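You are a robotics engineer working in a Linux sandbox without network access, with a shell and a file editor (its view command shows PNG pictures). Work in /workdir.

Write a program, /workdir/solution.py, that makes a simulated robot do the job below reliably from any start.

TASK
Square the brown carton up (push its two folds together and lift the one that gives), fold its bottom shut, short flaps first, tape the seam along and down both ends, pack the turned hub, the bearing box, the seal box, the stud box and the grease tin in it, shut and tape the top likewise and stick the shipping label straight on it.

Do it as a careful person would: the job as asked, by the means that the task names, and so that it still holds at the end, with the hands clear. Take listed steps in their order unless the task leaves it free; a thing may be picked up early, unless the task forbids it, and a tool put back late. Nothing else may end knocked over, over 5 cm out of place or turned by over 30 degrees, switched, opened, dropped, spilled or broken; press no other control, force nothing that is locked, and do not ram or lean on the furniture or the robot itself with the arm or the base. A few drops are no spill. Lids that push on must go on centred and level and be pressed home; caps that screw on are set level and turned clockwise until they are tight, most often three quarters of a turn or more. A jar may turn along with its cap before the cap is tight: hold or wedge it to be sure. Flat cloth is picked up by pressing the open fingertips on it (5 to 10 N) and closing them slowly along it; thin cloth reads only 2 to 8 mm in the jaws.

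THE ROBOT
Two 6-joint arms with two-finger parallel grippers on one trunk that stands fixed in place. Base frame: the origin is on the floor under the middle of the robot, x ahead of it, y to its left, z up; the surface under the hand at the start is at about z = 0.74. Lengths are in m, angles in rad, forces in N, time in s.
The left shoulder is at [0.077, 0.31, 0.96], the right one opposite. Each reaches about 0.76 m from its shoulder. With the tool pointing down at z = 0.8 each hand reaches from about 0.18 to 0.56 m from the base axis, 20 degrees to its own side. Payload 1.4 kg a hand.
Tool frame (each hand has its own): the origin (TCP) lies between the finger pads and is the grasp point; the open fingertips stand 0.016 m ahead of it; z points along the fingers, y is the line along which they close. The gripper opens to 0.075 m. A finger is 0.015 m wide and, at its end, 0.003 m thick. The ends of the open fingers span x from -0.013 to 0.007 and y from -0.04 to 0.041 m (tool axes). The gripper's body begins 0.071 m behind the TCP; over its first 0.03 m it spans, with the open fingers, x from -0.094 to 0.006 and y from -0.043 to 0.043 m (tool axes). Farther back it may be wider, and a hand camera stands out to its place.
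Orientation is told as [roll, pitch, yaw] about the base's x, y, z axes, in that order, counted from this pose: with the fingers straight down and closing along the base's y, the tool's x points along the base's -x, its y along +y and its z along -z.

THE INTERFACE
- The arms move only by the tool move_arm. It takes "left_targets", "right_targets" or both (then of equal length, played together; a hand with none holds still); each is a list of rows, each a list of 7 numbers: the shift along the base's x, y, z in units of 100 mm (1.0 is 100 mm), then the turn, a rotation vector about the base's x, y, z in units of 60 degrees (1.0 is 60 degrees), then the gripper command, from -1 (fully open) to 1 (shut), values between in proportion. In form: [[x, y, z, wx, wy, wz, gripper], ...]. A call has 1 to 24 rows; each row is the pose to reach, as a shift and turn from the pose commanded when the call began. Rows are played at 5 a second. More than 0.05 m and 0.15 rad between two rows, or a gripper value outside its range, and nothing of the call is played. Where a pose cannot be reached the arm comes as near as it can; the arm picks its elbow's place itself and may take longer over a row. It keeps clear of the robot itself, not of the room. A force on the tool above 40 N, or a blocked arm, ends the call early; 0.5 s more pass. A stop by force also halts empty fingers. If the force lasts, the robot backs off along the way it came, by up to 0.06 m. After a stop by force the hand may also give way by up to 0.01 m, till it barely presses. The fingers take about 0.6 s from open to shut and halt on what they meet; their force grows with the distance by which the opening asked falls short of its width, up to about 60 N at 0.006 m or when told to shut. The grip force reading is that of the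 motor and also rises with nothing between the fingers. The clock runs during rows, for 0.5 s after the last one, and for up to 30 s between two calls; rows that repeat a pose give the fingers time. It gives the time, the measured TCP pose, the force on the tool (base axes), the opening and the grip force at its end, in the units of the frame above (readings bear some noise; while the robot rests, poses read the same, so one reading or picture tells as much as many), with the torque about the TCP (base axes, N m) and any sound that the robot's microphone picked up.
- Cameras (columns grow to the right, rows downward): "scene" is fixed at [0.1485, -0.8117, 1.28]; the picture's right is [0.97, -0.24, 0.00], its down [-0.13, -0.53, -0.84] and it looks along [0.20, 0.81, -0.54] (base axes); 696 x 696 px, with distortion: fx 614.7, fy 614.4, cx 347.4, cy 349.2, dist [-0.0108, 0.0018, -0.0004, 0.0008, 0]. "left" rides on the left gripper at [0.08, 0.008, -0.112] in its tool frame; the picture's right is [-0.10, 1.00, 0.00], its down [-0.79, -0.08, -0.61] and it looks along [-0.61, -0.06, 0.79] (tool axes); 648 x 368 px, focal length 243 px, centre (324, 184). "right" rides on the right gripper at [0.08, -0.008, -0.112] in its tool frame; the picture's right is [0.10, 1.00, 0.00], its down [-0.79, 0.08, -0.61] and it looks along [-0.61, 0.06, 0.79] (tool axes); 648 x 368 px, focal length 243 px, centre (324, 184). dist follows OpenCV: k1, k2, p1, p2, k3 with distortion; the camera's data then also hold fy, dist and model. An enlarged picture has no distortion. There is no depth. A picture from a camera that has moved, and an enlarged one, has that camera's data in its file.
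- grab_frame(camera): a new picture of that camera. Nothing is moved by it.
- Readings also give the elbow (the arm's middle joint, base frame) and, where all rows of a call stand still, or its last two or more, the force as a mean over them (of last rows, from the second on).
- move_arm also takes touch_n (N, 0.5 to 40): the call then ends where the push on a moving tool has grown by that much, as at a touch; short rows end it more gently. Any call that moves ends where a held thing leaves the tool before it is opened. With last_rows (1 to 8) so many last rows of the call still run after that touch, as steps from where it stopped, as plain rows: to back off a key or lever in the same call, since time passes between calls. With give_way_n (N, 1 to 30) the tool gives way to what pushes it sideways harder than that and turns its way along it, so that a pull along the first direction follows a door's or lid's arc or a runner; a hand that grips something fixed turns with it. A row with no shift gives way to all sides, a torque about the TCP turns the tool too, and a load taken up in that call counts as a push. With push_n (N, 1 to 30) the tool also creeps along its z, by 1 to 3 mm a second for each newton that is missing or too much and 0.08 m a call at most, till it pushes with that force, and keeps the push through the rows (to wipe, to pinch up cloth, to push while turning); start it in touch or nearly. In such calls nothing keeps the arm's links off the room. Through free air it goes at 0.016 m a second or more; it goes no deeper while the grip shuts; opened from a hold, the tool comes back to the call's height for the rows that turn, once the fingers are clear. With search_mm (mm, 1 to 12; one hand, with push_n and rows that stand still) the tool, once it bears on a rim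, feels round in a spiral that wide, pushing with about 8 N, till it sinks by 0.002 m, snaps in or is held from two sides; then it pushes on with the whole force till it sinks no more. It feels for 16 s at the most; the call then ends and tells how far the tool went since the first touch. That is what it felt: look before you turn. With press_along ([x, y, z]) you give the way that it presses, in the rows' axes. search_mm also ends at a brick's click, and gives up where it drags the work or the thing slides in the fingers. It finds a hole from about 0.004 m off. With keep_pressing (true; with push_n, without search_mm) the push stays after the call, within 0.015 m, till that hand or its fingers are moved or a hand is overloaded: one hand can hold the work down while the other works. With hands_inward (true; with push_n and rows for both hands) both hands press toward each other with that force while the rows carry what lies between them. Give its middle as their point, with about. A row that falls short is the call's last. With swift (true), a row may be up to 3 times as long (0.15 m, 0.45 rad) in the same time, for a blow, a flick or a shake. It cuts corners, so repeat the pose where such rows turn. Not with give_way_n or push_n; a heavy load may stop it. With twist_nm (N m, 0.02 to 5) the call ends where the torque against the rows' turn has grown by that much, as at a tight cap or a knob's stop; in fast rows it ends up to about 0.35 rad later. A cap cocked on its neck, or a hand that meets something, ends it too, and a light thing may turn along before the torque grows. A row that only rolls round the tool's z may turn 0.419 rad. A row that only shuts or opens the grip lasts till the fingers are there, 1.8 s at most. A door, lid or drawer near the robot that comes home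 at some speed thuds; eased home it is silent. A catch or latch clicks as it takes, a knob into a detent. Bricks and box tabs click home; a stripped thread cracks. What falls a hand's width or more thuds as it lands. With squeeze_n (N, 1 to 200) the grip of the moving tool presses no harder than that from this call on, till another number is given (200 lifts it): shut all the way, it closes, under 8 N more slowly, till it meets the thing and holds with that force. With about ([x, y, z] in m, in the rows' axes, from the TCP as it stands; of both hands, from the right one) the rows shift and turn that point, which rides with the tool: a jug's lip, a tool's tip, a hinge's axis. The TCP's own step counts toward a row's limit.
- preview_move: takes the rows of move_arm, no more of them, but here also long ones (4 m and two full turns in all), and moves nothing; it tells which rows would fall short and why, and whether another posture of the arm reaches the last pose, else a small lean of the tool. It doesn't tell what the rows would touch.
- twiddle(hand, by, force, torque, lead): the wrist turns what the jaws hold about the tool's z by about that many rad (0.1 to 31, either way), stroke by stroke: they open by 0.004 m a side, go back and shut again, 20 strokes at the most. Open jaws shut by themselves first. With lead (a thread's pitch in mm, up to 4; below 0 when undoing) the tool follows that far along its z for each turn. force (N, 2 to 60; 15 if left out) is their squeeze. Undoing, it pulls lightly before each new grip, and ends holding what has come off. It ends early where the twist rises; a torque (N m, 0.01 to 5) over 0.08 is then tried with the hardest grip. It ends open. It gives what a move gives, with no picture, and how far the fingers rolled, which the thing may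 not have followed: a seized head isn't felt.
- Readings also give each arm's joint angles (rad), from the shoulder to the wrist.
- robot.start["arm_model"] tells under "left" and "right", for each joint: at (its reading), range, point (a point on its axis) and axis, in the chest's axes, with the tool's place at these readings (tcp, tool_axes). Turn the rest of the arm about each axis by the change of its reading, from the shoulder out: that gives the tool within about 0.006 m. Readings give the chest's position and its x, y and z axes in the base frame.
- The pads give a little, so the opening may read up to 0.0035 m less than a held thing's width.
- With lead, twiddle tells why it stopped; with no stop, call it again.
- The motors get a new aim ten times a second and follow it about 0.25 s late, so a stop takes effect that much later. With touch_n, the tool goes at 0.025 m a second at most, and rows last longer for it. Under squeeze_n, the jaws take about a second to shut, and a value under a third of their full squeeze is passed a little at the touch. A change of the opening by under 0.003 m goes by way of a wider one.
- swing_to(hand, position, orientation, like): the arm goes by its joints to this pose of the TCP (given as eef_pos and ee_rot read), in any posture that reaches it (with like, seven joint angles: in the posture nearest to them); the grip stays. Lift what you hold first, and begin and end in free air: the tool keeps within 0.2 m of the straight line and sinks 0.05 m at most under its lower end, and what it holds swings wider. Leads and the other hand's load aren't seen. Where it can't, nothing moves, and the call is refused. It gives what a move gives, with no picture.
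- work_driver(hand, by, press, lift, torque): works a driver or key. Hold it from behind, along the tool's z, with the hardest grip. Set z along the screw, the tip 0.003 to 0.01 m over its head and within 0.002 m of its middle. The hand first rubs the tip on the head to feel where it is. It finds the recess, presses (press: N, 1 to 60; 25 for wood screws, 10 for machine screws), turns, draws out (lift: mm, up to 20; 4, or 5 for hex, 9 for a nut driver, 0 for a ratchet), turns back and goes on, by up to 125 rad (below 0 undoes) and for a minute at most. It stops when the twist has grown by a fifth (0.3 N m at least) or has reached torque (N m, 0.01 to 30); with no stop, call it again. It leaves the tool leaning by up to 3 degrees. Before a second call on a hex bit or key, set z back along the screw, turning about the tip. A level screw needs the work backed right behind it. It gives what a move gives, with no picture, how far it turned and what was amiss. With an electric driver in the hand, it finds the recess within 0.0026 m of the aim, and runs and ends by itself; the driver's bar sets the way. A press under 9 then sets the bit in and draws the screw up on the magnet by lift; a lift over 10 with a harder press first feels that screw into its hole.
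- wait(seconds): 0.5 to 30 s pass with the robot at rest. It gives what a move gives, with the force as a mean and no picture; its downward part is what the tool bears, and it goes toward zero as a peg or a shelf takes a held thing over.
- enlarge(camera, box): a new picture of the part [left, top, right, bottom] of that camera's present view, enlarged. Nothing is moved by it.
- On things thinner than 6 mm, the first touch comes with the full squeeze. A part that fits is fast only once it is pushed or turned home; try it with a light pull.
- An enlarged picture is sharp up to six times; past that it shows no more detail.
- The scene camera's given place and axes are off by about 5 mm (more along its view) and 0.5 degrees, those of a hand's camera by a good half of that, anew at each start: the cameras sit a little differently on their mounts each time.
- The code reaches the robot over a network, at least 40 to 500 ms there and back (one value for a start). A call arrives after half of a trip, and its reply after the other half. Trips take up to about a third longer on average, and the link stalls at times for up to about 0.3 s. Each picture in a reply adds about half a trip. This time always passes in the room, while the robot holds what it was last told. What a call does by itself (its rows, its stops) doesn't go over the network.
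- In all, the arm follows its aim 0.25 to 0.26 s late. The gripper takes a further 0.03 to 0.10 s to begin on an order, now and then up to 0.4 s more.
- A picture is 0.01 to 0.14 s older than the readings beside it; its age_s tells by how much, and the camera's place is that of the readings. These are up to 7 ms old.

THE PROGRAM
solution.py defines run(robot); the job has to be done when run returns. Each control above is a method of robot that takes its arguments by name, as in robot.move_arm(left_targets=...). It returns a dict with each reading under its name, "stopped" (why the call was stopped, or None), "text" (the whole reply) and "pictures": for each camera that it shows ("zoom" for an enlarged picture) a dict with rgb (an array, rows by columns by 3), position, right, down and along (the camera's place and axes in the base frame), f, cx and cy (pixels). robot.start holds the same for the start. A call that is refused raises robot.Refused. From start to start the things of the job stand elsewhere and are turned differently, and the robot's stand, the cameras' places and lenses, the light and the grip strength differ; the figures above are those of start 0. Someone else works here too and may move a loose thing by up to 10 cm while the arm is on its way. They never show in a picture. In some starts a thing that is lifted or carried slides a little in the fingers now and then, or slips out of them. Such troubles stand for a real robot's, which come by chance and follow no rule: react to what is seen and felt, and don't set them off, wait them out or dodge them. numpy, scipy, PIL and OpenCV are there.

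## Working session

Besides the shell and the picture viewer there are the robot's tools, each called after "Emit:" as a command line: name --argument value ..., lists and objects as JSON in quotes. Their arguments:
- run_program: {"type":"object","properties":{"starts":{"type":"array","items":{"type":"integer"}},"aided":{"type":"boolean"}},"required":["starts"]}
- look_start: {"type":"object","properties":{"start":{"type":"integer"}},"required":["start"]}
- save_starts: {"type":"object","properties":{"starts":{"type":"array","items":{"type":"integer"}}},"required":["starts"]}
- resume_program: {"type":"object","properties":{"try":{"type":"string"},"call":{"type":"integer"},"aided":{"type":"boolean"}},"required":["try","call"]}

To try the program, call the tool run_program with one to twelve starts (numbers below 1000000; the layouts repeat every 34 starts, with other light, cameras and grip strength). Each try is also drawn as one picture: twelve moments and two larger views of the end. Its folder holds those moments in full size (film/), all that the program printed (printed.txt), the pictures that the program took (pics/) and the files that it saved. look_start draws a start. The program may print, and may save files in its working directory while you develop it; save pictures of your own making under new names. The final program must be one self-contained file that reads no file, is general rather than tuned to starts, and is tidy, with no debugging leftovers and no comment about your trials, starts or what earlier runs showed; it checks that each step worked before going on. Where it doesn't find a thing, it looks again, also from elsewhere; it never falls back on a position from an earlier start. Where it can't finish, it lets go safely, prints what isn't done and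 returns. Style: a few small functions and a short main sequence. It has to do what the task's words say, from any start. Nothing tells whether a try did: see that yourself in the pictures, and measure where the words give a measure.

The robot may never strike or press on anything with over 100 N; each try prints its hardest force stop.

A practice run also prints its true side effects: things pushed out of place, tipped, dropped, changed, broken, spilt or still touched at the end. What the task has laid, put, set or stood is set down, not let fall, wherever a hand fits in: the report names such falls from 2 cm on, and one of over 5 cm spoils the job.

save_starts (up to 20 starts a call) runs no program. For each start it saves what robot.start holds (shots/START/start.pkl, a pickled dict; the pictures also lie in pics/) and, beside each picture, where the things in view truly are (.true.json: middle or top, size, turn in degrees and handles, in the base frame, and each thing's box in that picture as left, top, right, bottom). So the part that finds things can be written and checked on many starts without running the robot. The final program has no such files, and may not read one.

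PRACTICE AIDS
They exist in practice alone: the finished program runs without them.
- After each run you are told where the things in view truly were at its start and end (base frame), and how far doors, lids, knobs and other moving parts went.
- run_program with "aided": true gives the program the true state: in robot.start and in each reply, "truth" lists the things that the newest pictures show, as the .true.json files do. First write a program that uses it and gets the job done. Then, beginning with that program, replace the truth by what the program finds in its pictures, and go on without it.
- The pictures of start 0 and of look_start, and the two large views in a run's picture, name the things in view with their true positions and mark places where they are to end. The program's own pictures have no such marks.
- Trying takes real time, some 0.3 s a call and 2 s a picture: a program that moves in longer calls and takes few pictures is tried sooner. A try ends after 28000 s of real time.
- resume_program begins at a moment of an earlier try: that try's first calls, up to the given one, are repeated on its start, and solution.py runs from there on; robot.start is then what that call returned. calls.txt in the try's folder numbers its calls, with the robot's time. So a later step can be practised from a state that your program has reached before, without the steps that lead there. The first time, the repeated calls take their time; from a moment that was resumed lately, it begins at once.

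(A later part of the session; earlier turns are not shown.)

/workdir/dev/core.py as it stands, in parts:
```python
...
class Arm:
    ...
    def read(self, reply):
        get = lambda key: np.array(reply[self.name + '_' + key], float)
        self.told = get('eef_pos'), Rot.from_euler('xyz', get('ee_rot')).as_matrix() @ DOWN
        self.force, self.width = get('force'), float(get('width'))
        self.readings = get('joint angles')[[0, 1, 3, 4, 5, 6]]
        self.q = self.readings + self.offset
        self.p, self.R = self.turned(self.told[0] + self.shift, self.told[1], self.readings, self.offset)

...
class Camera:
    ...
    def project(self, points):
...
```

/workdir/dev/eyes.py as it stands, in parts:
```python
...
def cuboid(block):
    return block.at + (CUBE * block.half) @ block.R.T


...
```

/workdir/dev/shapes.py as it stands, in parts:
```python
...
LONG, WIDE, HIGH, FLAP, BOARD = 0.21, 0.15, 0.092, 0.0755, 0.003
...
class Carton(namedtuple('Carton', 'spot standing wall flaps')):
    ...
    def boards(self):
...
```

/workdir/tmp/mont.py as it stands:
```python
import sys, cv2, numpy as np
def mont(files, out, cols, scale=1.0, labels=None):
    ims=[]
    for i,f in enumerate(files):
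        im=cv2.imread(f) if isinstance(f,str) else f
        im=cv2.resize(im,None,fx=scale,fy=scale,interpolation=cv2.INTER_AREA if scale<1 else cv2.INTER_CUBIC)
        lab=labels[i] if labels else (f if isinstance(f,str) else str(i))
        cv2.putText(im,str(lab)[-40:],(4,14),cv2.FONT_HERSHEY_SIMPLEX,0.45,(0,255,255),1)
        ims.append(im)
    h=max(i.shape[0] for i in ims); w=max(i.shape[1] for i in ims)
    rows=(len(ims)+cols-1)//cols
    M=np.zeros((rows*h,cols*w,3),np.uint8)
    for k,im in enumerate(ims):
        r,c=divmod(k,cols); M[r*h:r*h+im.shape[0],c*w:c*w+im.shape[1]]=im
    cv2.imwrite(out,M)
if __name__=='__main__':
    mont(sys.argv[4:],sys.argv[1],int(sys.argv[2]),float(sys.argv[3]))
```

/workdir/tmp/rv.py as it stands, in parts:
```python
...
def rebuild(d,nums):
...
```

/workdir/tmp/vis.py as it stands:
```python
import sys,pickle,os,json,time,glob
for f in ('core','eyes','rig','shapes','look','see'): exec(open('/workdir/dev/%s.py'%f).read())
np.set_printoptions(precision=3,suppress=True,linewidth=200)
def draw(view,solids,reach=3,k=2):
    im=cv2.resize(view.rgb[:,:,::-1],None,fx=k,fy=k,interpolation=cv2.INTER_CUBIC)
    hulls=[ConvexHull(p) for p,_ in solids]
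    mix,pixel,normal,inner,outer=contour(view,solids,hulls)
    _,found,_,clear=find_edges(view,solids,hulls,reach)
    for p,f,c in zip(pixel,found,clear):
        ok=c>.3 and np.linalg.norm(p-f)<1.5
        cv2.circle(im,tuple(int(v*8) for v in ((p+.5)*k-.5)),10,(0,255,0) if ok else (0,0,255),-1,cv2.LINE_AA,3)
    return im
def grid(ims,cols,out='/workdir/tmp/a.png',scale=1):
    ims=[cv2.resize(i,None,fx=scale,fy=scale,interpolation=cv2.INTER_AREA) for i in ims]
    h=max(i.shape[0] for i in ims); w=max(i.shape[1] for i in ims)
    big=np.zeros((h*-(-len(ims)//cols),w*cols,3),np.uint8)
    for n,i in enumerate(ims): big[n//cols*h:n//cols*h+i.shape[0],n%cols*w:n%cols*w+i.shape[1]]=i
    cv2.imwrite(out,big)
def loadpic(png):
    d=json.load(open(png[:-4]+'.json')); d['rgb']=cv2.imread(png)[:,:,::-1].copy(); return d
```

```bash
cd /workdir && cat dev/look.py; cat tmp/f23.py; cat tmp/rv.py
```

```text
def ring(radius, z, count=8):
    return np.array([ORIGIN(radius * c, radius * s, z) for s, c in map(sincos, np.arange(count) * 360 / count)])


def inside(solids):
    """A few points well within each solid, with its colour."""
    few = lambda points: points[::2] if len(points) == 8 else points[1::6]
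    return [(0.7 * few(points) + 0.3 * points.mean(axis=0), colour) for points, colour in solids]


def coloured(views, points, colour):
    """How surely these points have a colour, by all views that show them."""
    total = seen = 0.0
    for view in views:
        weight = view.sees(points)
        total, seen = total + weight * sample(view.share(colour), view.project(points)), seen + weight
    return total / (seen + 0.3)


def search(views, probes, places, headings):
    """The spot, of these places and headings, at which most probes (points and their colour) are right, and its score."""
    scores = [np.mean([np.log(0.05 + coloured(views, places[:, None] + (points - ORIGIN.at) @ turn(Z, way).T, colour).mean(axis=1))
                       for points, colour in probes], axis=0) for way in headings]
    k, j = np.unravel_index(np.argmax(scores), np.shape(scores))
    return Spot(places[j], headings[k]), float(np.exp(scores[k][j]))


def around(spot, reach, step):
    """Places on the table round a spot."""
    shifts = np.arange(-round(reach / step), round(reach / step) + 1) * step
    return spot.at + np.array([(x, y, 0) for x in shifts for y in shifts if np.hypot(x, y) <= reach + step / 2])


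def table_places(step):
    return np.array([(x, y, TABLE) for x in np.arange(0.2, 0.78, step) for y in np.arange(-0.84, 0.52, step)])


def clear_of(places, blocks):
    """The places that lie on none of these blocks."""
    for at, R, half in blocks:
        places = places[(np.abs((places - at) @ R)[:, :2] > half[:2] + 0.015).any(axis=1)]
    return places


def find(views, probes, solids, places, headings, turns=(0,), least=0.3):
    """Where a thing stands: its colours lead to it and its outline has to fit. None if it is not seen."""
    for _ in range(4):
        start, score = search(views, probes, places, headings)
        start, score = search(views, probes, around(start, 0.012, 0.004), start.heading + vec(-7, 0, 7)[:len(headings)])
        found = max((fit(views, lambda x: solids(Spot(x, x[2])), vec(*start.at[:2], start.heading + by),
                         vec(0.02, 0.02, 20), (10, 6, 4, 3, 3)) for by in turns), key=lambda found: found.quality)
        log('find', found.numbers, 'score %.2f q %.2f' % (score, found.quality))  # DEV
        if score > 0.33 and found.quality > least:
            return Spot(found.numbers, found.numbers[2])
        places = clear_of(places, [start.block((0.03, 0.03, 0.03))])
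    return None


def find_good(views, name, places):
    height = GOODS[name][2]
    rim = ring(0.015, height) if name in ROUND else np.vstack([ring(0.026, height), ring(0.024, 0.006)])
    probes = [(rim, PAINT[name]), (ring(0.014, height), 'thing')]
    plain = PAINT[name] == 'grey'
    if plain:
        probes = 2 * probes + [(pair, 'table') for pair in ring(0.04, height).reshape(4, 2, 3)]
    turns = [0] if name in ROUND else range(0, 180 if name == 'stud box' else 90, 30)
    return find(views, probes, lambda spot: good_solids(name, spot), places, [0], turns, 0.42 if plain else 0.3)


def find_gun(views, places, headings):
    probes = inside(lying_gun(ORIGIN))[1::2] + [(ring(0.046, 0.054) + (0.037, 0.0085, 0), 'brown')]
    return find(views, probes, lying_gun, places, headings)


def find_label(views, places, headings):
    paper = np.array([ORIGIN(u, v, LABEL_HEIGHT) for u in (-0.04, 0.0, 0.04) for v in (-0.024, 0.024)])
    beside = np.array([ORIGIN(u, v, 0.07) for u, v in ((0, -0.043), (0, 0.043), (0.04, -0.043), (0.04, 0.043), (0.065, 0))])
    return find(views, [(paper, 'white'), (beside, 'dark')], label_solids, places, headings)


def free_table(views, flat, things):
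    """The least and greatest x and y of the table in front of the leaflet."""
    xs, ys = np.arange(0.15, 0.85, 0.004), np.arange(-0.95, 0.65, 0.01)
    places = np.array([[(x, y, TABLE) for y in ys] for x in xs])
    bare = np.all([(np.abs((places - at) @ R)[..., :2] > half[:2] + 0.01).any(axis=2) for at, R, half in things], axis=0)
    blue, near = coloured(views, places, 'table'), bare & (np.abs(ys - flat.at[1] - 0.05) < 0.35)
    rows = (blue * near).sum(axis=1) / near.sum(axis=1)
    edge = xs[np.argmax(rows[3:] - rows[:-3]) + 2]
    white = ((coloured(views, places, 'white') > 0.5) & near).sum(axis=1)
    sides = ys[blue[(xs > edge) & (xs < edge + 0.3)].mean(axis=0) > 0.3]
    return vec(edge, sides.min()), vec(min(xs[(white > 15) & (xs > edge + 0.25)], default=0.85), sides.max())


def within(places, low, high):
    return places[((places[:, :2] > low) & (places[:, :2] < high)).all(axis=1)]


def find_flat(views):
    """The flat carton, and what its outline tells of the cameras' errors."""
    flat = flat_carton(ORIGIN)._replace(spot=ORIGIN)
    spot, _ = search(views, [(np.vstack([points for points, _ in inside(flat.solids())])[::2], 'brown')],
                     table_places(0.025), range(-135, -44, 15))
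    found = fit(views, lambda x: flat._replace(spot=Spot(x, x[2])).solids(), vec(*spot.at[:2], spot.heading),
                vec(0.03, 0.03, 15), (36, 26, 18, 12, 8, 5, 3, 3), CAMERA_DOUBT)
    return flat._replace(spot=Spot(found.numbers, found.numbers[2])), found


def fit_carton(views, carton, loose=True):
    """The carton adjusted to the pictures, and the share of its outline that they show."""
    if min(carton.flaps[[0, 2]]) > 40:
        carton, loose = carton.bent((1, 3), 90), loose * np.array([True, False, True, False])
    made = lambda x: carton._replace(spot=Spot(x, x[2]), wall=max(x[3], 0.5), flaps=np.r_[x[4:], carton.flaps[4:]])
    found = fit(views, lambda x: made(x).solids(), vec(*carton.spot.at[:2], carton.spot.heading, carton.wall, *carton.flaps[:4]),
                vec(0.02, 0.02, 10, 10, *np.where(loose * carton.standing, [20] * 4, 1.5)), (24, 16, 10, 6, 4, 3))
    return made(found.numbers), found.quality


def find_carton(views, guesses, loose):
    """The guess that fits best; if none does, the carton is sought farther afield. None if it is not seen."""
    carton, quality = max((fit_carton(views, guess, loose) for guess in guesses), key=lambda found: found[1])
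    log('carton q %.2f' % quality)  # DEV
    if quality < 0.6:
        points = np.vstack([points for points, _ in inside(carton._replace(spot=ORIGIN).solids())])[::2]
        spot = search(views, [(points, 'brown')], around(guesses[0].spot, 0.13, 0.015),
                      guesses[0].spot.heading + np.arange(-30, 31, 10))[0]
        carton, quality = max([(carton, quality)] + [fit_carton(views, guess._replace(spot=spot), loose) for guess in guesses]
                              + [fit_carton(views, guess) for guess in guesses[0].variants()],
                              key=lambda found: found[1])
        log('carton sought q %.2f' % quality)  # DEV
    return carton if quality > 0.45 else None


def fit_label(views, guess, z, droop, doubt):
    """The spot of a loose label whose near end is at a height, and the share of its outline that the views show."""
    def sheet(x):
        spot = Spot(x, x[2])
        R = spot.R @ turn(Y, x[4])
        return [(cuboid(Block(spot(-0.035, 0, x[3]) + 0.035 * R[:, 0], R, vec(0.05, 0.032, 0.0003))), 'white')]
    found = fit(views, sheet, vec(*guess.at[:2], guess.heading, z, droop), vec(0.008, 0.008, 8, 0.003, doubt), (28, 18, 10, 6, 4, 3))
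    return Spot(found.numbers, found.numbers[2]), found.quality


def taped_share(views, points, normal, across):
    """The share of these points of the carton at which a strip is redder than the card to both sides of it."""
    best = np.zeros(len(points))
    for view in views:
        band = lambda offsets: points[:, None] + np.outer(offsets, across)
        red = lambda offsets: sample(view.tint[..., 0], view.project(band(offsets))).mean(axis=1)
        seen = view.sees(band((-0.04, 0, 0.04))).min(axis=1) * (unit(view.at - points[0]) @ normal > 0.15)
        best = np.maximum(best, seen * np.min([red(side * vec(0.005, 0.01)) - red(side * vec(0.04, 0.05)) for side in (1, -1)], axis=0))
    log('note tape', (100 * best).round().astype(int))  # DEV
    return np.mean(best > 0.03)
import pickle,glob,re,sys,numpy as np
sys.path.insert(0,'tmp')
from scipy.spatial.transform import Rotation as Rot
def records(d):
    out=[]; f=open(d+'/views.pkl','rb')
    while True:
        try: out.append(pickle.load(f))
        except EOFError: return out
def roller(T,cart):
    g=T.get('red tape gun'); c=T.get('brown carton')
    if not g or not c: return None
    y=np.radians(c['yaw']); a=np.array([np.cos(y),np.sin(y),0]); a*=np.sign(a[0]); n=np.cross([0,0,1],a); Z=np.array([0,0,1.])
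    e1=np.array(g['centre'])-g['handles'][0]; e1/=np.linalg.norm(e1)
    ez=-n+np.cos(np.radians(g['tilt']))*Z
    ez=ez-e1*(e1@ez); ez/=np.linalg.norm(ez)
    ex=Rot.from_rotvec(-np.radians(10.2)*ez).apply(e1); ey=np.cross(ez,ex)
    p=np.array(g['centre'])+.1415*ex-.0505*ey
    mid=np.array(c['centre'])+.0775*n*(-1 if c['centre'][2]<.8 else 1); mid[2]=.9085 if c['centre'][2]>.8 else .835
    return ((p-mid)@np.c_[a,n,Z]*1000).round().astype(int), round(float(np.degrees(np.arcsin(e1@n))),1)
if __name__=='__main__':
  for d in sorted(sum((glob.glob('runs/'+p) for p in sys.argv[1:]),[])):
    R=records(d); lines=open(d+'/trace.txt').read().split('\n'); out=''; last=None; k=0; ptr=0
    for l in lines:
        if l.startswith('gun at'): 
            if out: print(out)
            out=d[-3:]+' '+l.split('err')[-1].replace('.','').replace('  ',' ')
        if l.startswith('gun ['): last=np.array(re.findall(r'-?\d+',l.split(']')[0]),int)
        m=re.match(r'shot (\d+) (half|steady|finish)',l)
        if m:
            for j in range(ptr,len(R)):
                if R[j][0].startswith(m[1]) and R[j][0].endswith('zoom') and R[j][3] and R[j][-1].get('red tape gun') and abs(R[j][-1]['red tape gun']['tilt']-90)<15 and R[j][-1]['red tape gun']['centre'][2]>.8:
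                    r=roller(R[j][-1],R[j][-2])
                    if r and (len(R[j][0].split('_')[0])==3 or np.abs(r[0]-last).max()<25): out+=' | %s %s%+.1f'%(m[2][0],str(r[0]).replace(' ',',').replace(',,',',').replace(',,',',').replace('[,','['),r[1]); ptr=j+1; break
        m=re.match(r'note tape \[(.*)\]',l)
        if m and out: out+=' '+''.join('#' if int(x)>3 else '.' for x in m[1].split())[-3:]
    if out: print(out)
exec(open('/workdir/tmp/vis.py').read())
log=lambda *a:print(*a)
def records(d):
    out=[]; f=open(d+'/views.pkl','rb')
    while True:
        try: out.append(pickle.load(f))
        except EOFError: return out
def rebuild(d,nums):
    class Rb: start=pickle.load(open(d+'/start.pkl','rb'))
    rig=Rig(Rb); views=[]
    for name,pic,holder,reply,errors,held,c,T in records(d):
        if int(name.split('_')[0]) not in nums: continue
        rig.eyes.errors=0*errors; rig.eyes.learn(errors,[]); rig.note(reply)
        for a,h in zip(rig.arms,held): a.held=h
        pic=dict(pic,rgb=cv2.imread('%s/pics/%s.png'%(d,name))[:,:,::-1].copy())
        views.append(rig.eyes.view(pic,{'left':rig.left,'right':rig.right}.get(holder)))
        carton=c and Carton(Spot(c[0],c[1]),*c[2:])
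    return rig,views,carton,T
```

```bash
cd /workdir && cat dev/eyes.py; grep -h -B1 '^note tape \[' runs/067_start230/trace.txt | cut -c1-200 | head -30
```

```text
TABLE_TINT = vec(-0.185, 0.225)
Fit = namedtuple('Fit', 'numbers spread quality errors moves')
CAMERA_DOUBT = np.r_[np.tile([0.012, 0.015, 0.02, 0.04, 0.03, 0.05] + [0.003] * 3 + [0.0015] * 3 + [0.004] * 3, 2), [0.006] * 3, [0.009] * 3]
CUBE = np.array([(x, y, z) for x in (-1, 1) for y in (-1, 1) for z in (-1, 1)], float)
BALL = np.array([v / np.linalg.norm(v) for v in np.mgrid[-1:2, -1:2, -1:2].reshape(3, -1).T if v.any()])
FINGER = np.array([(0.008, -0.002, 0.019), (-0.012, -0.002, 0.019), (0.008, 0.005, 0.019), (0.008, -0.002, -0.07),
                   (0.008, 0.028, -0.05), (-0.075, -0.002, -0.065), (-0.075, 0.03, -0.065)])
PALM = Block(vec(-0.044, 0, -0.085), np.eye(3), vec(0.052, 0.056, 0.018))


def ramp(value, low, high):
    return np.clip((value - low) / (high - low), 0, 1)


def cuboid(block):
    return block.at + (CUBE * block.half) @ block.R.T


def drum(spot, radius, low, high, u=0.0, v=0.0):
    """The corners of an upright cylinder."""
    return np.array([spot(u + radius * c, v + radius * s, z) for s, c in map(sincos, range(0, 360, 20)) for z in (low, high)])


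class View(Camera):
    """A picture sorted by colour, with the part that the robot leaves open and the ways its camera may be off."""

    def __init__(self, picture, pivot, basis, doubt):
        super().__init__(picture)
        self.pivot, self.basis, self.doubt = pivot, basis, np.repeat(doubt, 3)
        logs = np.log(cv2.GaussianBlur(self.rgb.astype(np.float32), (0, 0), 0.6) + 4)
        self.light, tint = logs.mean(axis=2), logs[..., ::2] - logs[..., 1:2]
        bluish = (np.abs(tint - TABLE_TINT) < 0.11).all(axis=2) & (self.light > 3.8)
        if bluish.mean() > 0.02:
            tint = tint + TABLE_TINT - np.median(tint[bluish], axis=0)
        self.light -= np.median(self.light[bluish]) if bluish.mean() > 0.02 else 4.6
        self.tint, self.maps, self.open = tint, {}, np.pad(np.ones_like(self.light)[3:-3, 3:-3], 3)

    def hide(self, points):
        """Leave out what lies behind the hull of these points."""
        points = points[(points - self.at) @ self.R[:, 2] > 0.02]
        if len(points) > 2:
            cv2.fillConvexPoly(self.open, cv2.convexHull(self.project(points).astype(np.int32)), 0)

    def share(self, colour):
        """How surely each pixel has this colour."""
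        if colour not in self.maps:
            self.maps[colour] = COLOURS[colour](*np.moveaxis(self.tint, 2, 0), self.light).astype(np.float32)
        return self.maps[colour]

    def sees(self, points):
        return sample(self.open, self.project(points)) * ((points - self.at) @ self.R[:, 2] > 0.03)

    def moved(self, by):
        view, R = copy(self), Rot.from_rotvec(by[3:]).as_matrix()
        view.at, view.R, view.pivot = self.pivot + R @ (self.at - self.pivot) + by[:3], R @ self.R, self.pivot + by[:3]
        return view


def hued(hue, spread, strength):
    def share(red, blue, light):
        off = np.abs((np.degrees(np.arctan2(blue, red)) - hue + 180) % 360 - 180)
        return ramp(off, spread + 6, spread - 6) * ramp(np.hypot(red, blue), 0.6 * strength, 1.4 * strength)
    return share


def table_like(red, blue, light):
    return ramp(np.hypot(red - 1.1 * TABLE_TINT[0], blue - 1.1 * TABLE_TINT[1]), 0.24, 0.12)


COLOURS = {'brown': hued(-52, 22, 0.18), 'red': hued(-5, 20, 0.45), 'yellow': hued(-80, 10, 0.5),
           'green': hued(-145, 25, 0.3), 'blue': hued(130, 20, 0.58), 'table': table_like,
           'thing': lambda *pixel: 1 - table_like(*pixel),
           'white': lambda red, blue, light: ramp(np.hypot(red, blue), 0.22, 0.12) * ramp(light, 0.15, 0.5),
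           'grey': lambda red, blue, light: ramp(np.hypot(red, blue), 0.2, 0.1) * ramp(light, -0.7, -0.4),
           'dark': lambda red, blue, light: ramp(light, -0.05, -0.4)}


def first_hits(eye, rays, hulls):
    """Which hull each ray meets first (-1 for none), and how far along it."""
    depths = np.full((len(hulls) + 1, len(rays)), 1e3)
    for k, hull in enumerate(hulls):
        slope = rays @ hull.equations[:, :3].T + 1e-12
        depth = -(hull.equations @ np.r_[eye, 1]) / slope
        enter, leave = np.where(slope < 0, depth, 0).max(axis=1), np.where(slope > 0, depth, 1e3).min(axis=1)
        depths[k + 1] = np.where(np.maximum(enter, 0) < leave, enter, 2e3)
    return depths.argmin(axis=0) - 1, depths.min(axis=0)


def contour(view, solids, hulls, spacing=0.006):
    """Points on the visible outlines of solids: as mixes of all corners, with pixel, normal and what lies to each side."""
    corners = np.vstack([points for points, _ in solids])
    rows, first = [], 0
    for k, hull in enumerate(hulls):
        front = hull.equations @ np.r_[view.at, 1] > 0
        for face, side in zip(*np.nonzero(front[:, None] & ~front[hull.neighbors])):
            i, j = np.delete(hull.simplices[face], side) + first
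            if np.cross(corners[i] - view.at, corners[j] - view.at) @ (hull.points.mean(axis=0) - view.at) < 0:
                i, j = j, i
            count = int(np.linalg.norm(corners[i] - corners[j]) / spacing + 0.3)
            rows += [(k, i, j, (step + 0.5) / count) for step in range(count)]
        first += len(hull.points)
    own, i, j, part = np.reshape(rows, (-1, 4)).T
    mix = np.eye(len(corners))[i.astype(int)] * (1 - part[:, None]) + np.eye(len(corners))[j.astype(int)] * part[:, None]
    points = mix @ corners
    pixel = view.project(points)
    along = view.project(points + 0.01 * (corners[j.astype(int)] - corners[i.astype(int)])) - pixel
    normal = along[:, ::-1] * (1, -1) / (np.linalg.norm(along, axis=1, keepdims=True) + 1e-9)
    seen = view.sees(points) > 0.5
    if not seen.any():
        return mix[seen], pixel[seen], normal[seen], own[seen], own[seen]
    mix, pixel, normal, own = mix[seen], pixel[seen], normal[seen], own[seen]
    inner, near = first_hits(view.at, view.rays(pixel - 0.05 * normal), hulls)
    outer, far = first_hits(view.at, view.rays(pixel + 2.5 * normal), hulls)
    colours = np.array([colour for _, colour in solids] + ['none'])
    seen = (inner == own) & (far > near + np.where(colours[inner] == colours[outer], 0.012, -0.001))
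    return mix[seen], pixel[seen], normal[seen], inner[seen], outer[seen]


def sample(image, pixels):
    return map_coordinates(image, (pixels[..., 1], pixels[..., 0]), order=1, mode='nearest', prefilter=False)


def find_edges(view, solids, hulls, reach):
    """For points on the outlines, where the picture has the edge that belongs there, and how clearly."""
    mix, pixel, normal, inner, outer = contour(view, solids, hulls)
    if not len(mix):
        return mix, pixel, normal, np.zeros(0)
    steps = np.arange(-reach - 3, reach + 3.1, 0.5)
    lines = pixel[:, None] + steps[:, None] * normal[:, None]
    drop = lambda values: uniform_filter1d(values[:, :-6] - values[:, 6:], 5, axis=1)
    colours = np.array([colour for _, colour in solids] + ['none'])
    clear = 0.6 * ramp(np.abs(drop(sample(view.light, lines))), 0.03, 0.3) * (reach < 7)
    for colour in set(colours[inner]):
        outline = (colours[inner] == colour) & (colours[outer] != colour)
        if outline.any():
            clear[outline] = drop(sample(view.share(colour), lines[outline]))
    clear, steps = clear * sample(view.open, lines)[:, 3:-3], steps[3:-3]
    best = (clear * (1 - 0.35 * np.abs(steps / reach))).argmax(axis=1)
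    peak = np.maximum(clear - 0.7 * clear[np.arange(len(best)), best, None], 0) * (np.abs(steps - steps[best, None]) < 2.6)
    offset = peak @ steps / (peak.sum(axis=1) + 1e-9)
    return mix, pixel + offset[:, None] * normal, normal, ramp(clear[np.arange(len(best)), best], 0.15, 0.6)


def fit(views, model, guess, doubt, reaches=(20, 12, 6, 4, 3), shared=0.0):
    """Adjust a model's numbers, and the cameras, till its outlines lie on the edges in the pictures.

    Gives the numbers, their spread, the share of the outline that was found and the cameras' shared errors."""
    count = len(guess)
    lift = np.hstack([np.vstack([view.basis for view in views]) * shared,
                      np.diag(np.concatenate([view.doubt for view in views]))]).reshape(len(views), 6, -1)
    x = np.zeros(count + lift.shape[2])
    for reach in reaches:
        numbers, moves = guess + doubt * x[:count], lift @ x[count:]
        solids = model(numbers)
        hulls = [ConvexHull(points) for points, _ in solids]
        edges = [find_edges(view.moved(move), solids, hulls, reach) for view, move in zip(views, moves)]
        clear = np.concatenate([edge[3] for edge in edges])

        def misses(solids, moves):
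            corners = np.vstack([points for points, _ in solids])
            return np.concatenate([((view.moved(move).project(mix @ corners) - found) * normal).sum(axis=1)
                                   for view, move, (mix, found, normal, _) in zip(views, moves, edges)])

        miss = misses(solids, moves)
        by_number = [(misses(model(numbers + step), moves) - miss) * 100 for step in np.diag(doubt) / 100]
        by_move = [(misses(solids, moves + step) - miss) * 1e4 for step in np.eye(6) / 1e4]
        by_move = np.einsum('kn,nkj->jn', by_move, np.repeat(lift, [len(edge[3]) for edge in edges], axis=0))
        slope, step = np.vstack([*by_number, by_move]), np.zeros(len(x))
        for width in np.geomspace(reach, reach / 4, 6):
            weight = clear / (1 + ((miss + step @ slope) / width) ** 2) ** 2 / (2 + reach ** 2 / 4)
            spread = np.linalg.inv((slope * weight) @ slope.T + np.eye(len(x)))
            step = -spread @ ((slope * weight) @ miss + x)
        x = x + step
    slack = [max(2, 0.002 * view.K[0, 0] / np.linalg.norm(solids[0][0][0] - view.at)) for view in views]
    found = clear * (np.abs(miss + step @ slope) < np.repeat(slack, [len(edge[3]) for edge in edges]))
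    return Fit(guess + doubt * x[:count], doubt * np.sqrt(np.diag(spread)[:count]), found.sum() / (len(found) + 10),
               shared * x[count:count + len(CAMERA_DOUBT)], lift @ x[count:])


class Eyes:
    """The three cameras, with what is known of their errors: each arm's joints and mount, and the fixed one's place."""

    def __init__(self, robot, arms):
        self.robot, self.arms, self.errors = robot, arms, np.zeros(len(CAMERA_DOUBT))
        self.usual = {arm: arm.levers(arm.solve(vec(0.38, arm.shoulder[1] / 2, 0.88), facing(0, 10))[0])[0] for arm in arms}
        self.scene = Camera(robot.start['pictures']['scene'])

    def view(self, picture, holder=None):
        basis, at = np.zeros((6, len(self.errors))), np.array(picture['position'], float)
        if holder:
            (pivot, R), (shifts, turns), none = holder.told, holder.levers(holder.q), np.zeros((3, 3))
            first = 15 * self.arms.index(holder)
            basis[:, first:first + 15] = np.block([[shifts - self.usual[holder], np.eye(3), R, np.cross(R.T, pivot - at).T],
                                                   [turns, none, none, R]])
            view = View(picture, pivot, basis, vec(0.0015, 0.006) * (1 + 0.5 * holder.load[0] + 0.3 * np.linalg.norm(holder.aim.push)))
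            for side in (1, -1):
                view.hide(pivot + (FINGER * (1, side, 1) + side * holder.width / 2 * Y) @ R.T)
            view.hide(pivot + cuboid(PALM) @ R.T)
        else:
            basis[:, 30:] = np.eye(6)
            view = View(picture, at, basis, (0.0005, 0.0005))
        view = view.moved(basis @ self.errors)
        for arm in self.arms:
            balls = arm.held if arm is holder else arm.balls(arm.q, jaws(arm.width))
            for ball in np.c_[arm.p + balls[:, :3] @ arm.R.T, balls[:, 3]] if arm is holder else balls:
                view.hide(ball[:3] + 1.1 * ball[3] * BALL)
        return view

    def hand(self, arm):
        return self.view(self.robot.grab_frame(camera=arm.name)['pictures'][arm.name], arm)

    def fixed(self):
        return self.view(self.robot.grab_frame(camera='scene')['pictures']['scene'])

    def close_up(self, at, size=0.5):
        """The fixed camera's view of a place, enlarged."""
        whole = vec(*self.scene.rgb.shape[1::-1])
        half = np.minimum(whole / whole.max() * size / 2 * self.scene.K[0, 0] / np.linalg.norm(at - self.scene.at), whole / 2)
        middle = np.clip(self.scene.project(at), half, whole - half)
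        box = [int(v) for v in (*(middle - half), *(middle + half))]
        return self.view(self.robot.enlarge(camera='scene', box=box)['pictures']['zoom'])

    def learn(self, errors, views):
        """Take over newly found errors; gives the views set right."""
        self.errors = self.errors + errors
        for k, arm in enumerate(self.arms):
            arm.offset = self.errors[15 * k:15 * k + 6]
            arm.shift = self.errors[15 * k + 6:15 * k + 9] - self.usual[arm] @ arm.offset
        return [view.moved(view.basis @ errors) for view in views]
shot 366_right
note tape [18 18 19 19 20 20 20 21 22 22]
note tape [0 2 4]
note tape [23 23 22]
--
shot 472_right
note tape [20 20 21 21 21 20 21 22 23 23]
note tape [0 3 4]
note tape [23 22 21]
--
shot 501_right
note tape [19 20 20 20 21 21 21 22 22 23]
note tape [0 1 3]
note tape [22 21 22]
--
shot 601_right
note tape [19 20 21 20 21 21 22 22 22 23]
note tape [0 0 3]
note tape [22 22 21]
--
shot 702_right
note tape [20 18 20 20 21 20 21 22 22 23]
note tape [0 0 2]
note tape [22 21 22]
```

```bash
cd /workdir && ls runs/067_start230/pics | grep -E '^36[3-6]'; ls runs/067_start234/pics | head -0; grep -h -A3 '^shot .*_right$' runs/067_start234/trace.txt | grep -A3 -B0 '^shot' | head -12; python3 tmp/mont.py tmp/m1.png 2 1 runs/067_start230/pics/366_right.png runs/067_start230/pics/364_zoom.png; grep -h '^note tape \[' runs/06[3-7]*/trace.txt | awk 'NR%3==2' | tr '\n' ' ' | sed 's/note tape//g'
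```

```text
363_right.json
363_right.png
364_zoom.json
364_zoom.png
365_left.json
365_left.png
366_right.json
366_right.png
shot 360_right
note tape [22 23 22 22 22 22 22 22 22 23]
note tape [16 16 16]
note tape [23 21 18]
--
shot 847_right
note tape [22 22 21 21 21 21 21 21 21 21]
note tape [15 16 16]
note tape [10  8  7]
 [15 14 13]  [16 17 17]  [17 17 17]  [11 12 12]  [12 11 12]  [13 13 12]  [13 12 11]  [18 18 18]  [16 17 18]  [17 18 18]  [17 18 18]  [16 16 17]  [18 18 18]  [ 9 10  9]  [17 17 16]  [17 17 17]  [12 11 10]  [12 12 10]  [12 11 11]  [12 11 10]  [17 17 17]  [16 17 18]  [14 15 15]  [16 16 17]  [15 14 16]  [17 16 15]  [17 18 17]  [16 17 17]  [15 17 18]  [17 17 17]  [15 14 14]  [13 13 13]  [0 2 4]  [0 3 4]  [0 1 3]  [0 0 3]  [0 0 2]  [16 16 16]  [16 16 16]  [15 16 16]  [16 16 15]  [17 17 18]  [18 18 19]  [19 17 18]  [18 17 17]  [ 3 17 17]  [15 15 16]  [15 14 15]  [14 14 15]  [14 14 15]  [14 14 15]  [16 15 16]  [18 17 17] 
```

View /workdir/tmp/m1.png

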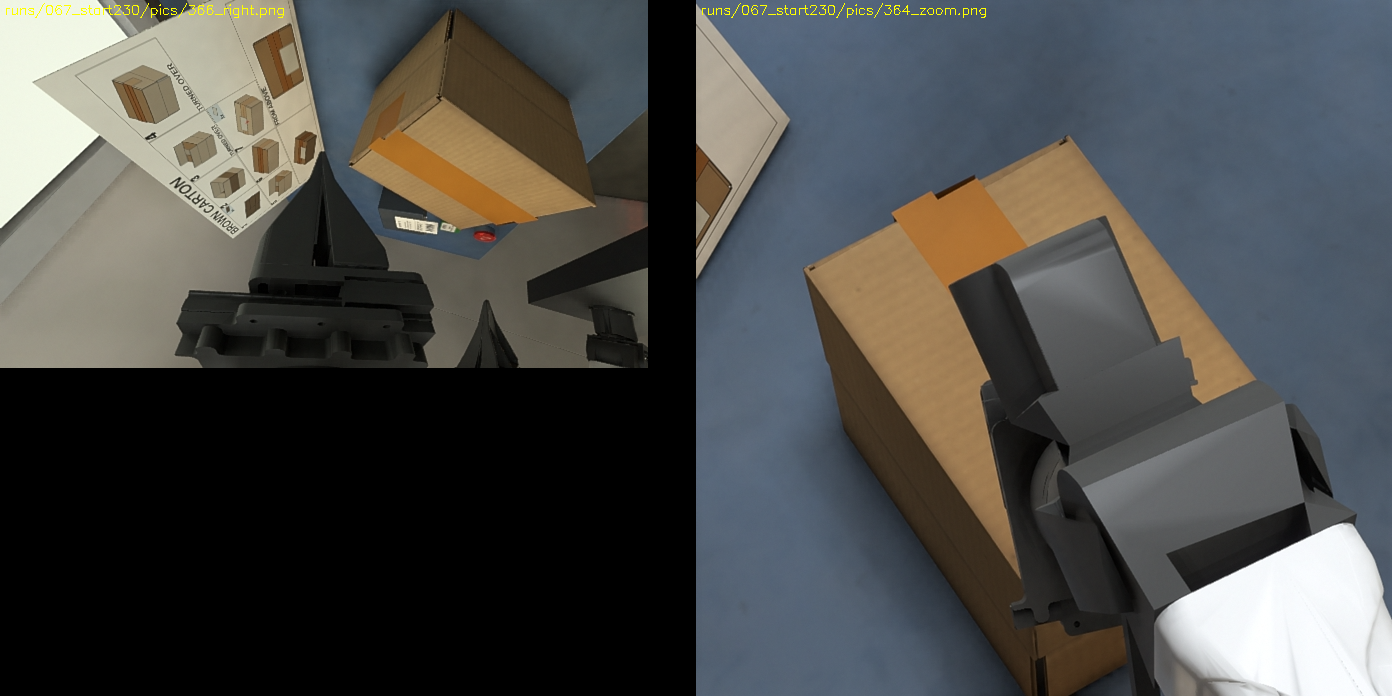

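```bash
cd /workdir && cat > tmp/f26.py <<'E'
exec(open('/workdir/tmp/rv.py').read())
rig,views,c,T=rebuild('runs/067_start230',[364,365,366])
box,top=c.spot,c.rim+.002
ims=[]
for v in views[1:]:
    im=cv2.resize((v.rgb[:,:,::-1]*(0.5+0.5*v.open[...,None])).astype(np.uint8),None,fx=2,fy=2)
    for end in (1,-1):
        for z in (0.016,.026,.036):
            for o in (-.05,-.04,-.01,.01,.04,.05):
                p=v.project(box(end*(LONG+BOARD)/2,o,top-z))*2+.5
                cv2.circle(im,tuple(int(x) for x in p),1,(0,255,0),-1)
    for b in c.boards():
        for p in v.project(cuboid(b))*2+.5: cv2.circle(im,tuple(int(x) for x in p),1,(255,0,255),-1)
    ims.append(im)
print(c.spot.at,c.spot.heading,c.flaps,T.get('brown carton'))
cv2.imwrite('tmp/m1.png',np.hstack([ims[0][:,200:1000],ims[1][:,600:1296]]))
E
OMP_NUM_THREADS=1 python3 tmp/f26.py
```

```text
[ 0.484 -0.173  0.74 ] -35.95356042093138 [85.889 90.048 91.544 89.996  0.     0.     0.     0.   ] {'name': 'brown carton', 'centre': [0.434, -0.239, 0.861], 'size': [0.21, 0.091, 0.004], 'yaw': -42.0, 'tilt': 90, 'foot_top_z': [0.816, 0.907]}
```

View /workdir/tmp/m1.png

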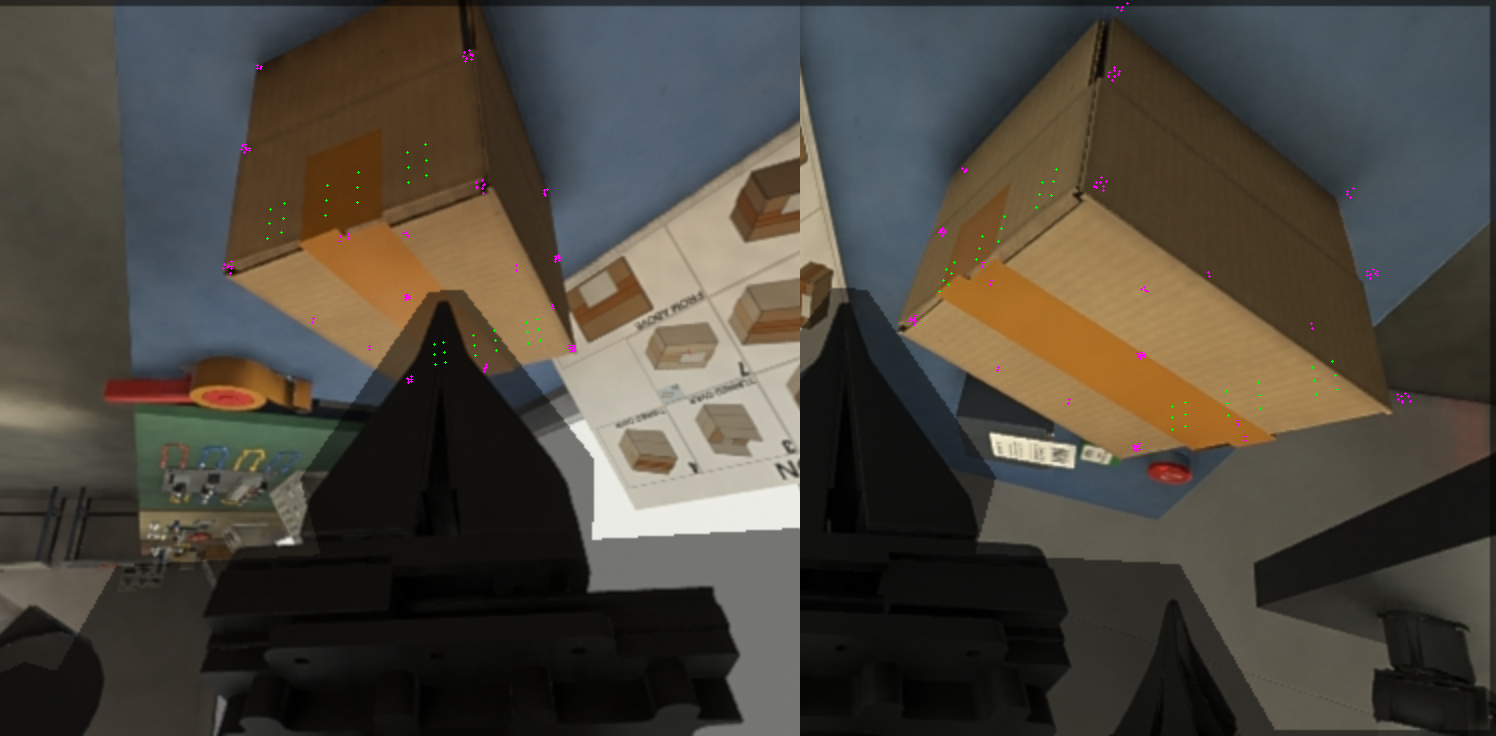

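```bash
cd /workdir && grep -E '^(##|=====|carton|flat|note|# )' runs/067_start230/trace.txt | cut -c1-150 | head -90 | tail -75
```

```text
carton q 0.97
## 065 0.434,-0.238,-90 w3 [0 0 0 0] err -1,-4,-1 
carton q 0.96
## 071 0.435,-0.238,-90 w2 [ 0  0  0 -1] err -1,-3,-1 
carton q 0.95
## 084 0.445,-0.242,-91 w2 [ 1  0  0 -1] err -1,-4,-0 
carton q 0.88
## 095 0.445,-0.240,-91 w11 [ 0  0 -1 -2] err -1,-3,-0 lw=11
carton q 0.89
## 101 0.445,-0.240,-91 w11 [ 0  0 -1 -3] err -1,-3,-0 lw=11
carton q 0.87
## 111 0.454,-0.243,-93 w10 [ 0  0 -1 -3] err -1,-3,-1 lw=9
carton q 0.73
## 123 0.458,-0.186,-93 w77 [ 1  0  0 -3] err 0,-2,-1 lw=78
===== stand t=182.90 cpu 20 01:13:03
carton q 0.89
## 131 0.457,-0.186,-93 w78 [ 0  1 -1 -4] err 0,-3,-1 lw=78
carton q 0.88
## 141 0.411,-0.175,-76 w72 [ 1  0 -2 -4] err 0,-2,-1 lw=72
carton q 0.86
## 147 0.411,-0.175,-76 w73 [ 1  0 -2 -4] err 0,-2,-1 lw=72
carton q 0.44
carton sought q 0.81
## 157 0.461,-0.169,-48 w66 [-1  1 -2 -1] err -3,2,-0 lw=65
===== short t=237.00 cpu 26 01:13:57
carton q 0.70
## 164 0.461,-0.168,-48 w66 [ 0  0 -2 -1] err -3,2,-0 lw=65
carton q 0.84
## 176 0.480,-0.157,-35 w68 [-1  0 -2 -1] err -4,3,-0 lw=68
carton q 0.82
## 182 0.480,-0.158,-35 w69 [ 0  0 -2 -1] err -2,2,-0 lw=68
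carton q 0.74
## 194 0.414,-0.168,-74 w90 [-1 -2 -2  0] err -5,1,-0 lw=90
carton q 0.69
## 199 0.415,-0.169,-74 w89 [-1 -1 -1  0] err -5,1,-0 lw=90
carton q 0.78
## 212 0.416,-0.167,-75 w90 [-2 87 -1 91] err -2,3,0 lbf=91 lw=90 rbf=90
===== long t=323.80 cpu 31 01:15:19
carton q 0.82
## 219 0.413,-0.167,-75 w90 [ 0 88 -2 94] err -2,0,0 lbf=91 lw=90 rbf=90
carton q 0.72
## 231 0.484,-0.184,-40 w86 [-1 89 -3 96] err -3,2,-0 lbf=91 lw=87 rbf=90
carton q 0.73
## 236 0.484,-0.183,-40 w87 [-1 89 -3 95] err -2,2,-0 lbf=91 lw=87 rbf=90
note 14 4 r0.068
note 28 5 r0.065
note 36 6 r0.074
note 68 8 r0.065
note 87 9 r0.063
note 26 4 r0.063
note 44 5 r0.066
note 57 6 r0.066
note 69 7 r0.062
note 84 8 r0.061
carton q 0.75
## 259 0.481,-0.176,-36 w87 [46 90 51 90] err -2,2,-0 bbf=53 fbf=49 lbf=91 lw=87 rbf=90
===== tape t=396.10 cpu 35 01:16:31
# red tape 0.372,-0.714,22 err -7,0,0
carton q 0.84
## 282 0.480,-0.173,-36 w88 [47 89 51 91] err -3,4,-0 bbf=53 fbf=49 lbf=91 lw=87 rbf=90
carton q 0.76
## 290 0.484,-0.169,-36 w86 [83 90 94 90] err -3,0,0 bbf=90 fbf=90 lbf=91 lw=87 rbf=90
carton q 0.83
## 344 0.482,-0.173,-36 w87 [87 90 91 90] err -2,1,-0 bbf=90 fbf=90 lbf=91 lw=87 rbf=90
# red tape 0.371,-0.721,22 err -7,1,1
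carton q 0.70
## 363 0.484,-0.173,-36 w87 [86 90 92 90] err -1,2,0 bbf=90 fbf=90 lbf=91 lw=87 rbf=90
note tape [18 18 19 19 20 20 20 21 22 22]
note tape [0 2 4]
note tape [23 23 22]
# red tape 0.371,-0.722,22 err -7,0,1
carton q 0.80
## 389 0.483,-0.171,-37 w88 [86 90 92 90] err -2,3,-1 bbf=90 fbf=90 lbf=91 lw=87 rbf=90
carton q 0.70
## 398 0.486,-0.166,-37 w87 [75 90 84 90] err -6,1,0 bbf=90 fbf=90 lbf=91 lw=87 rbf=90
```

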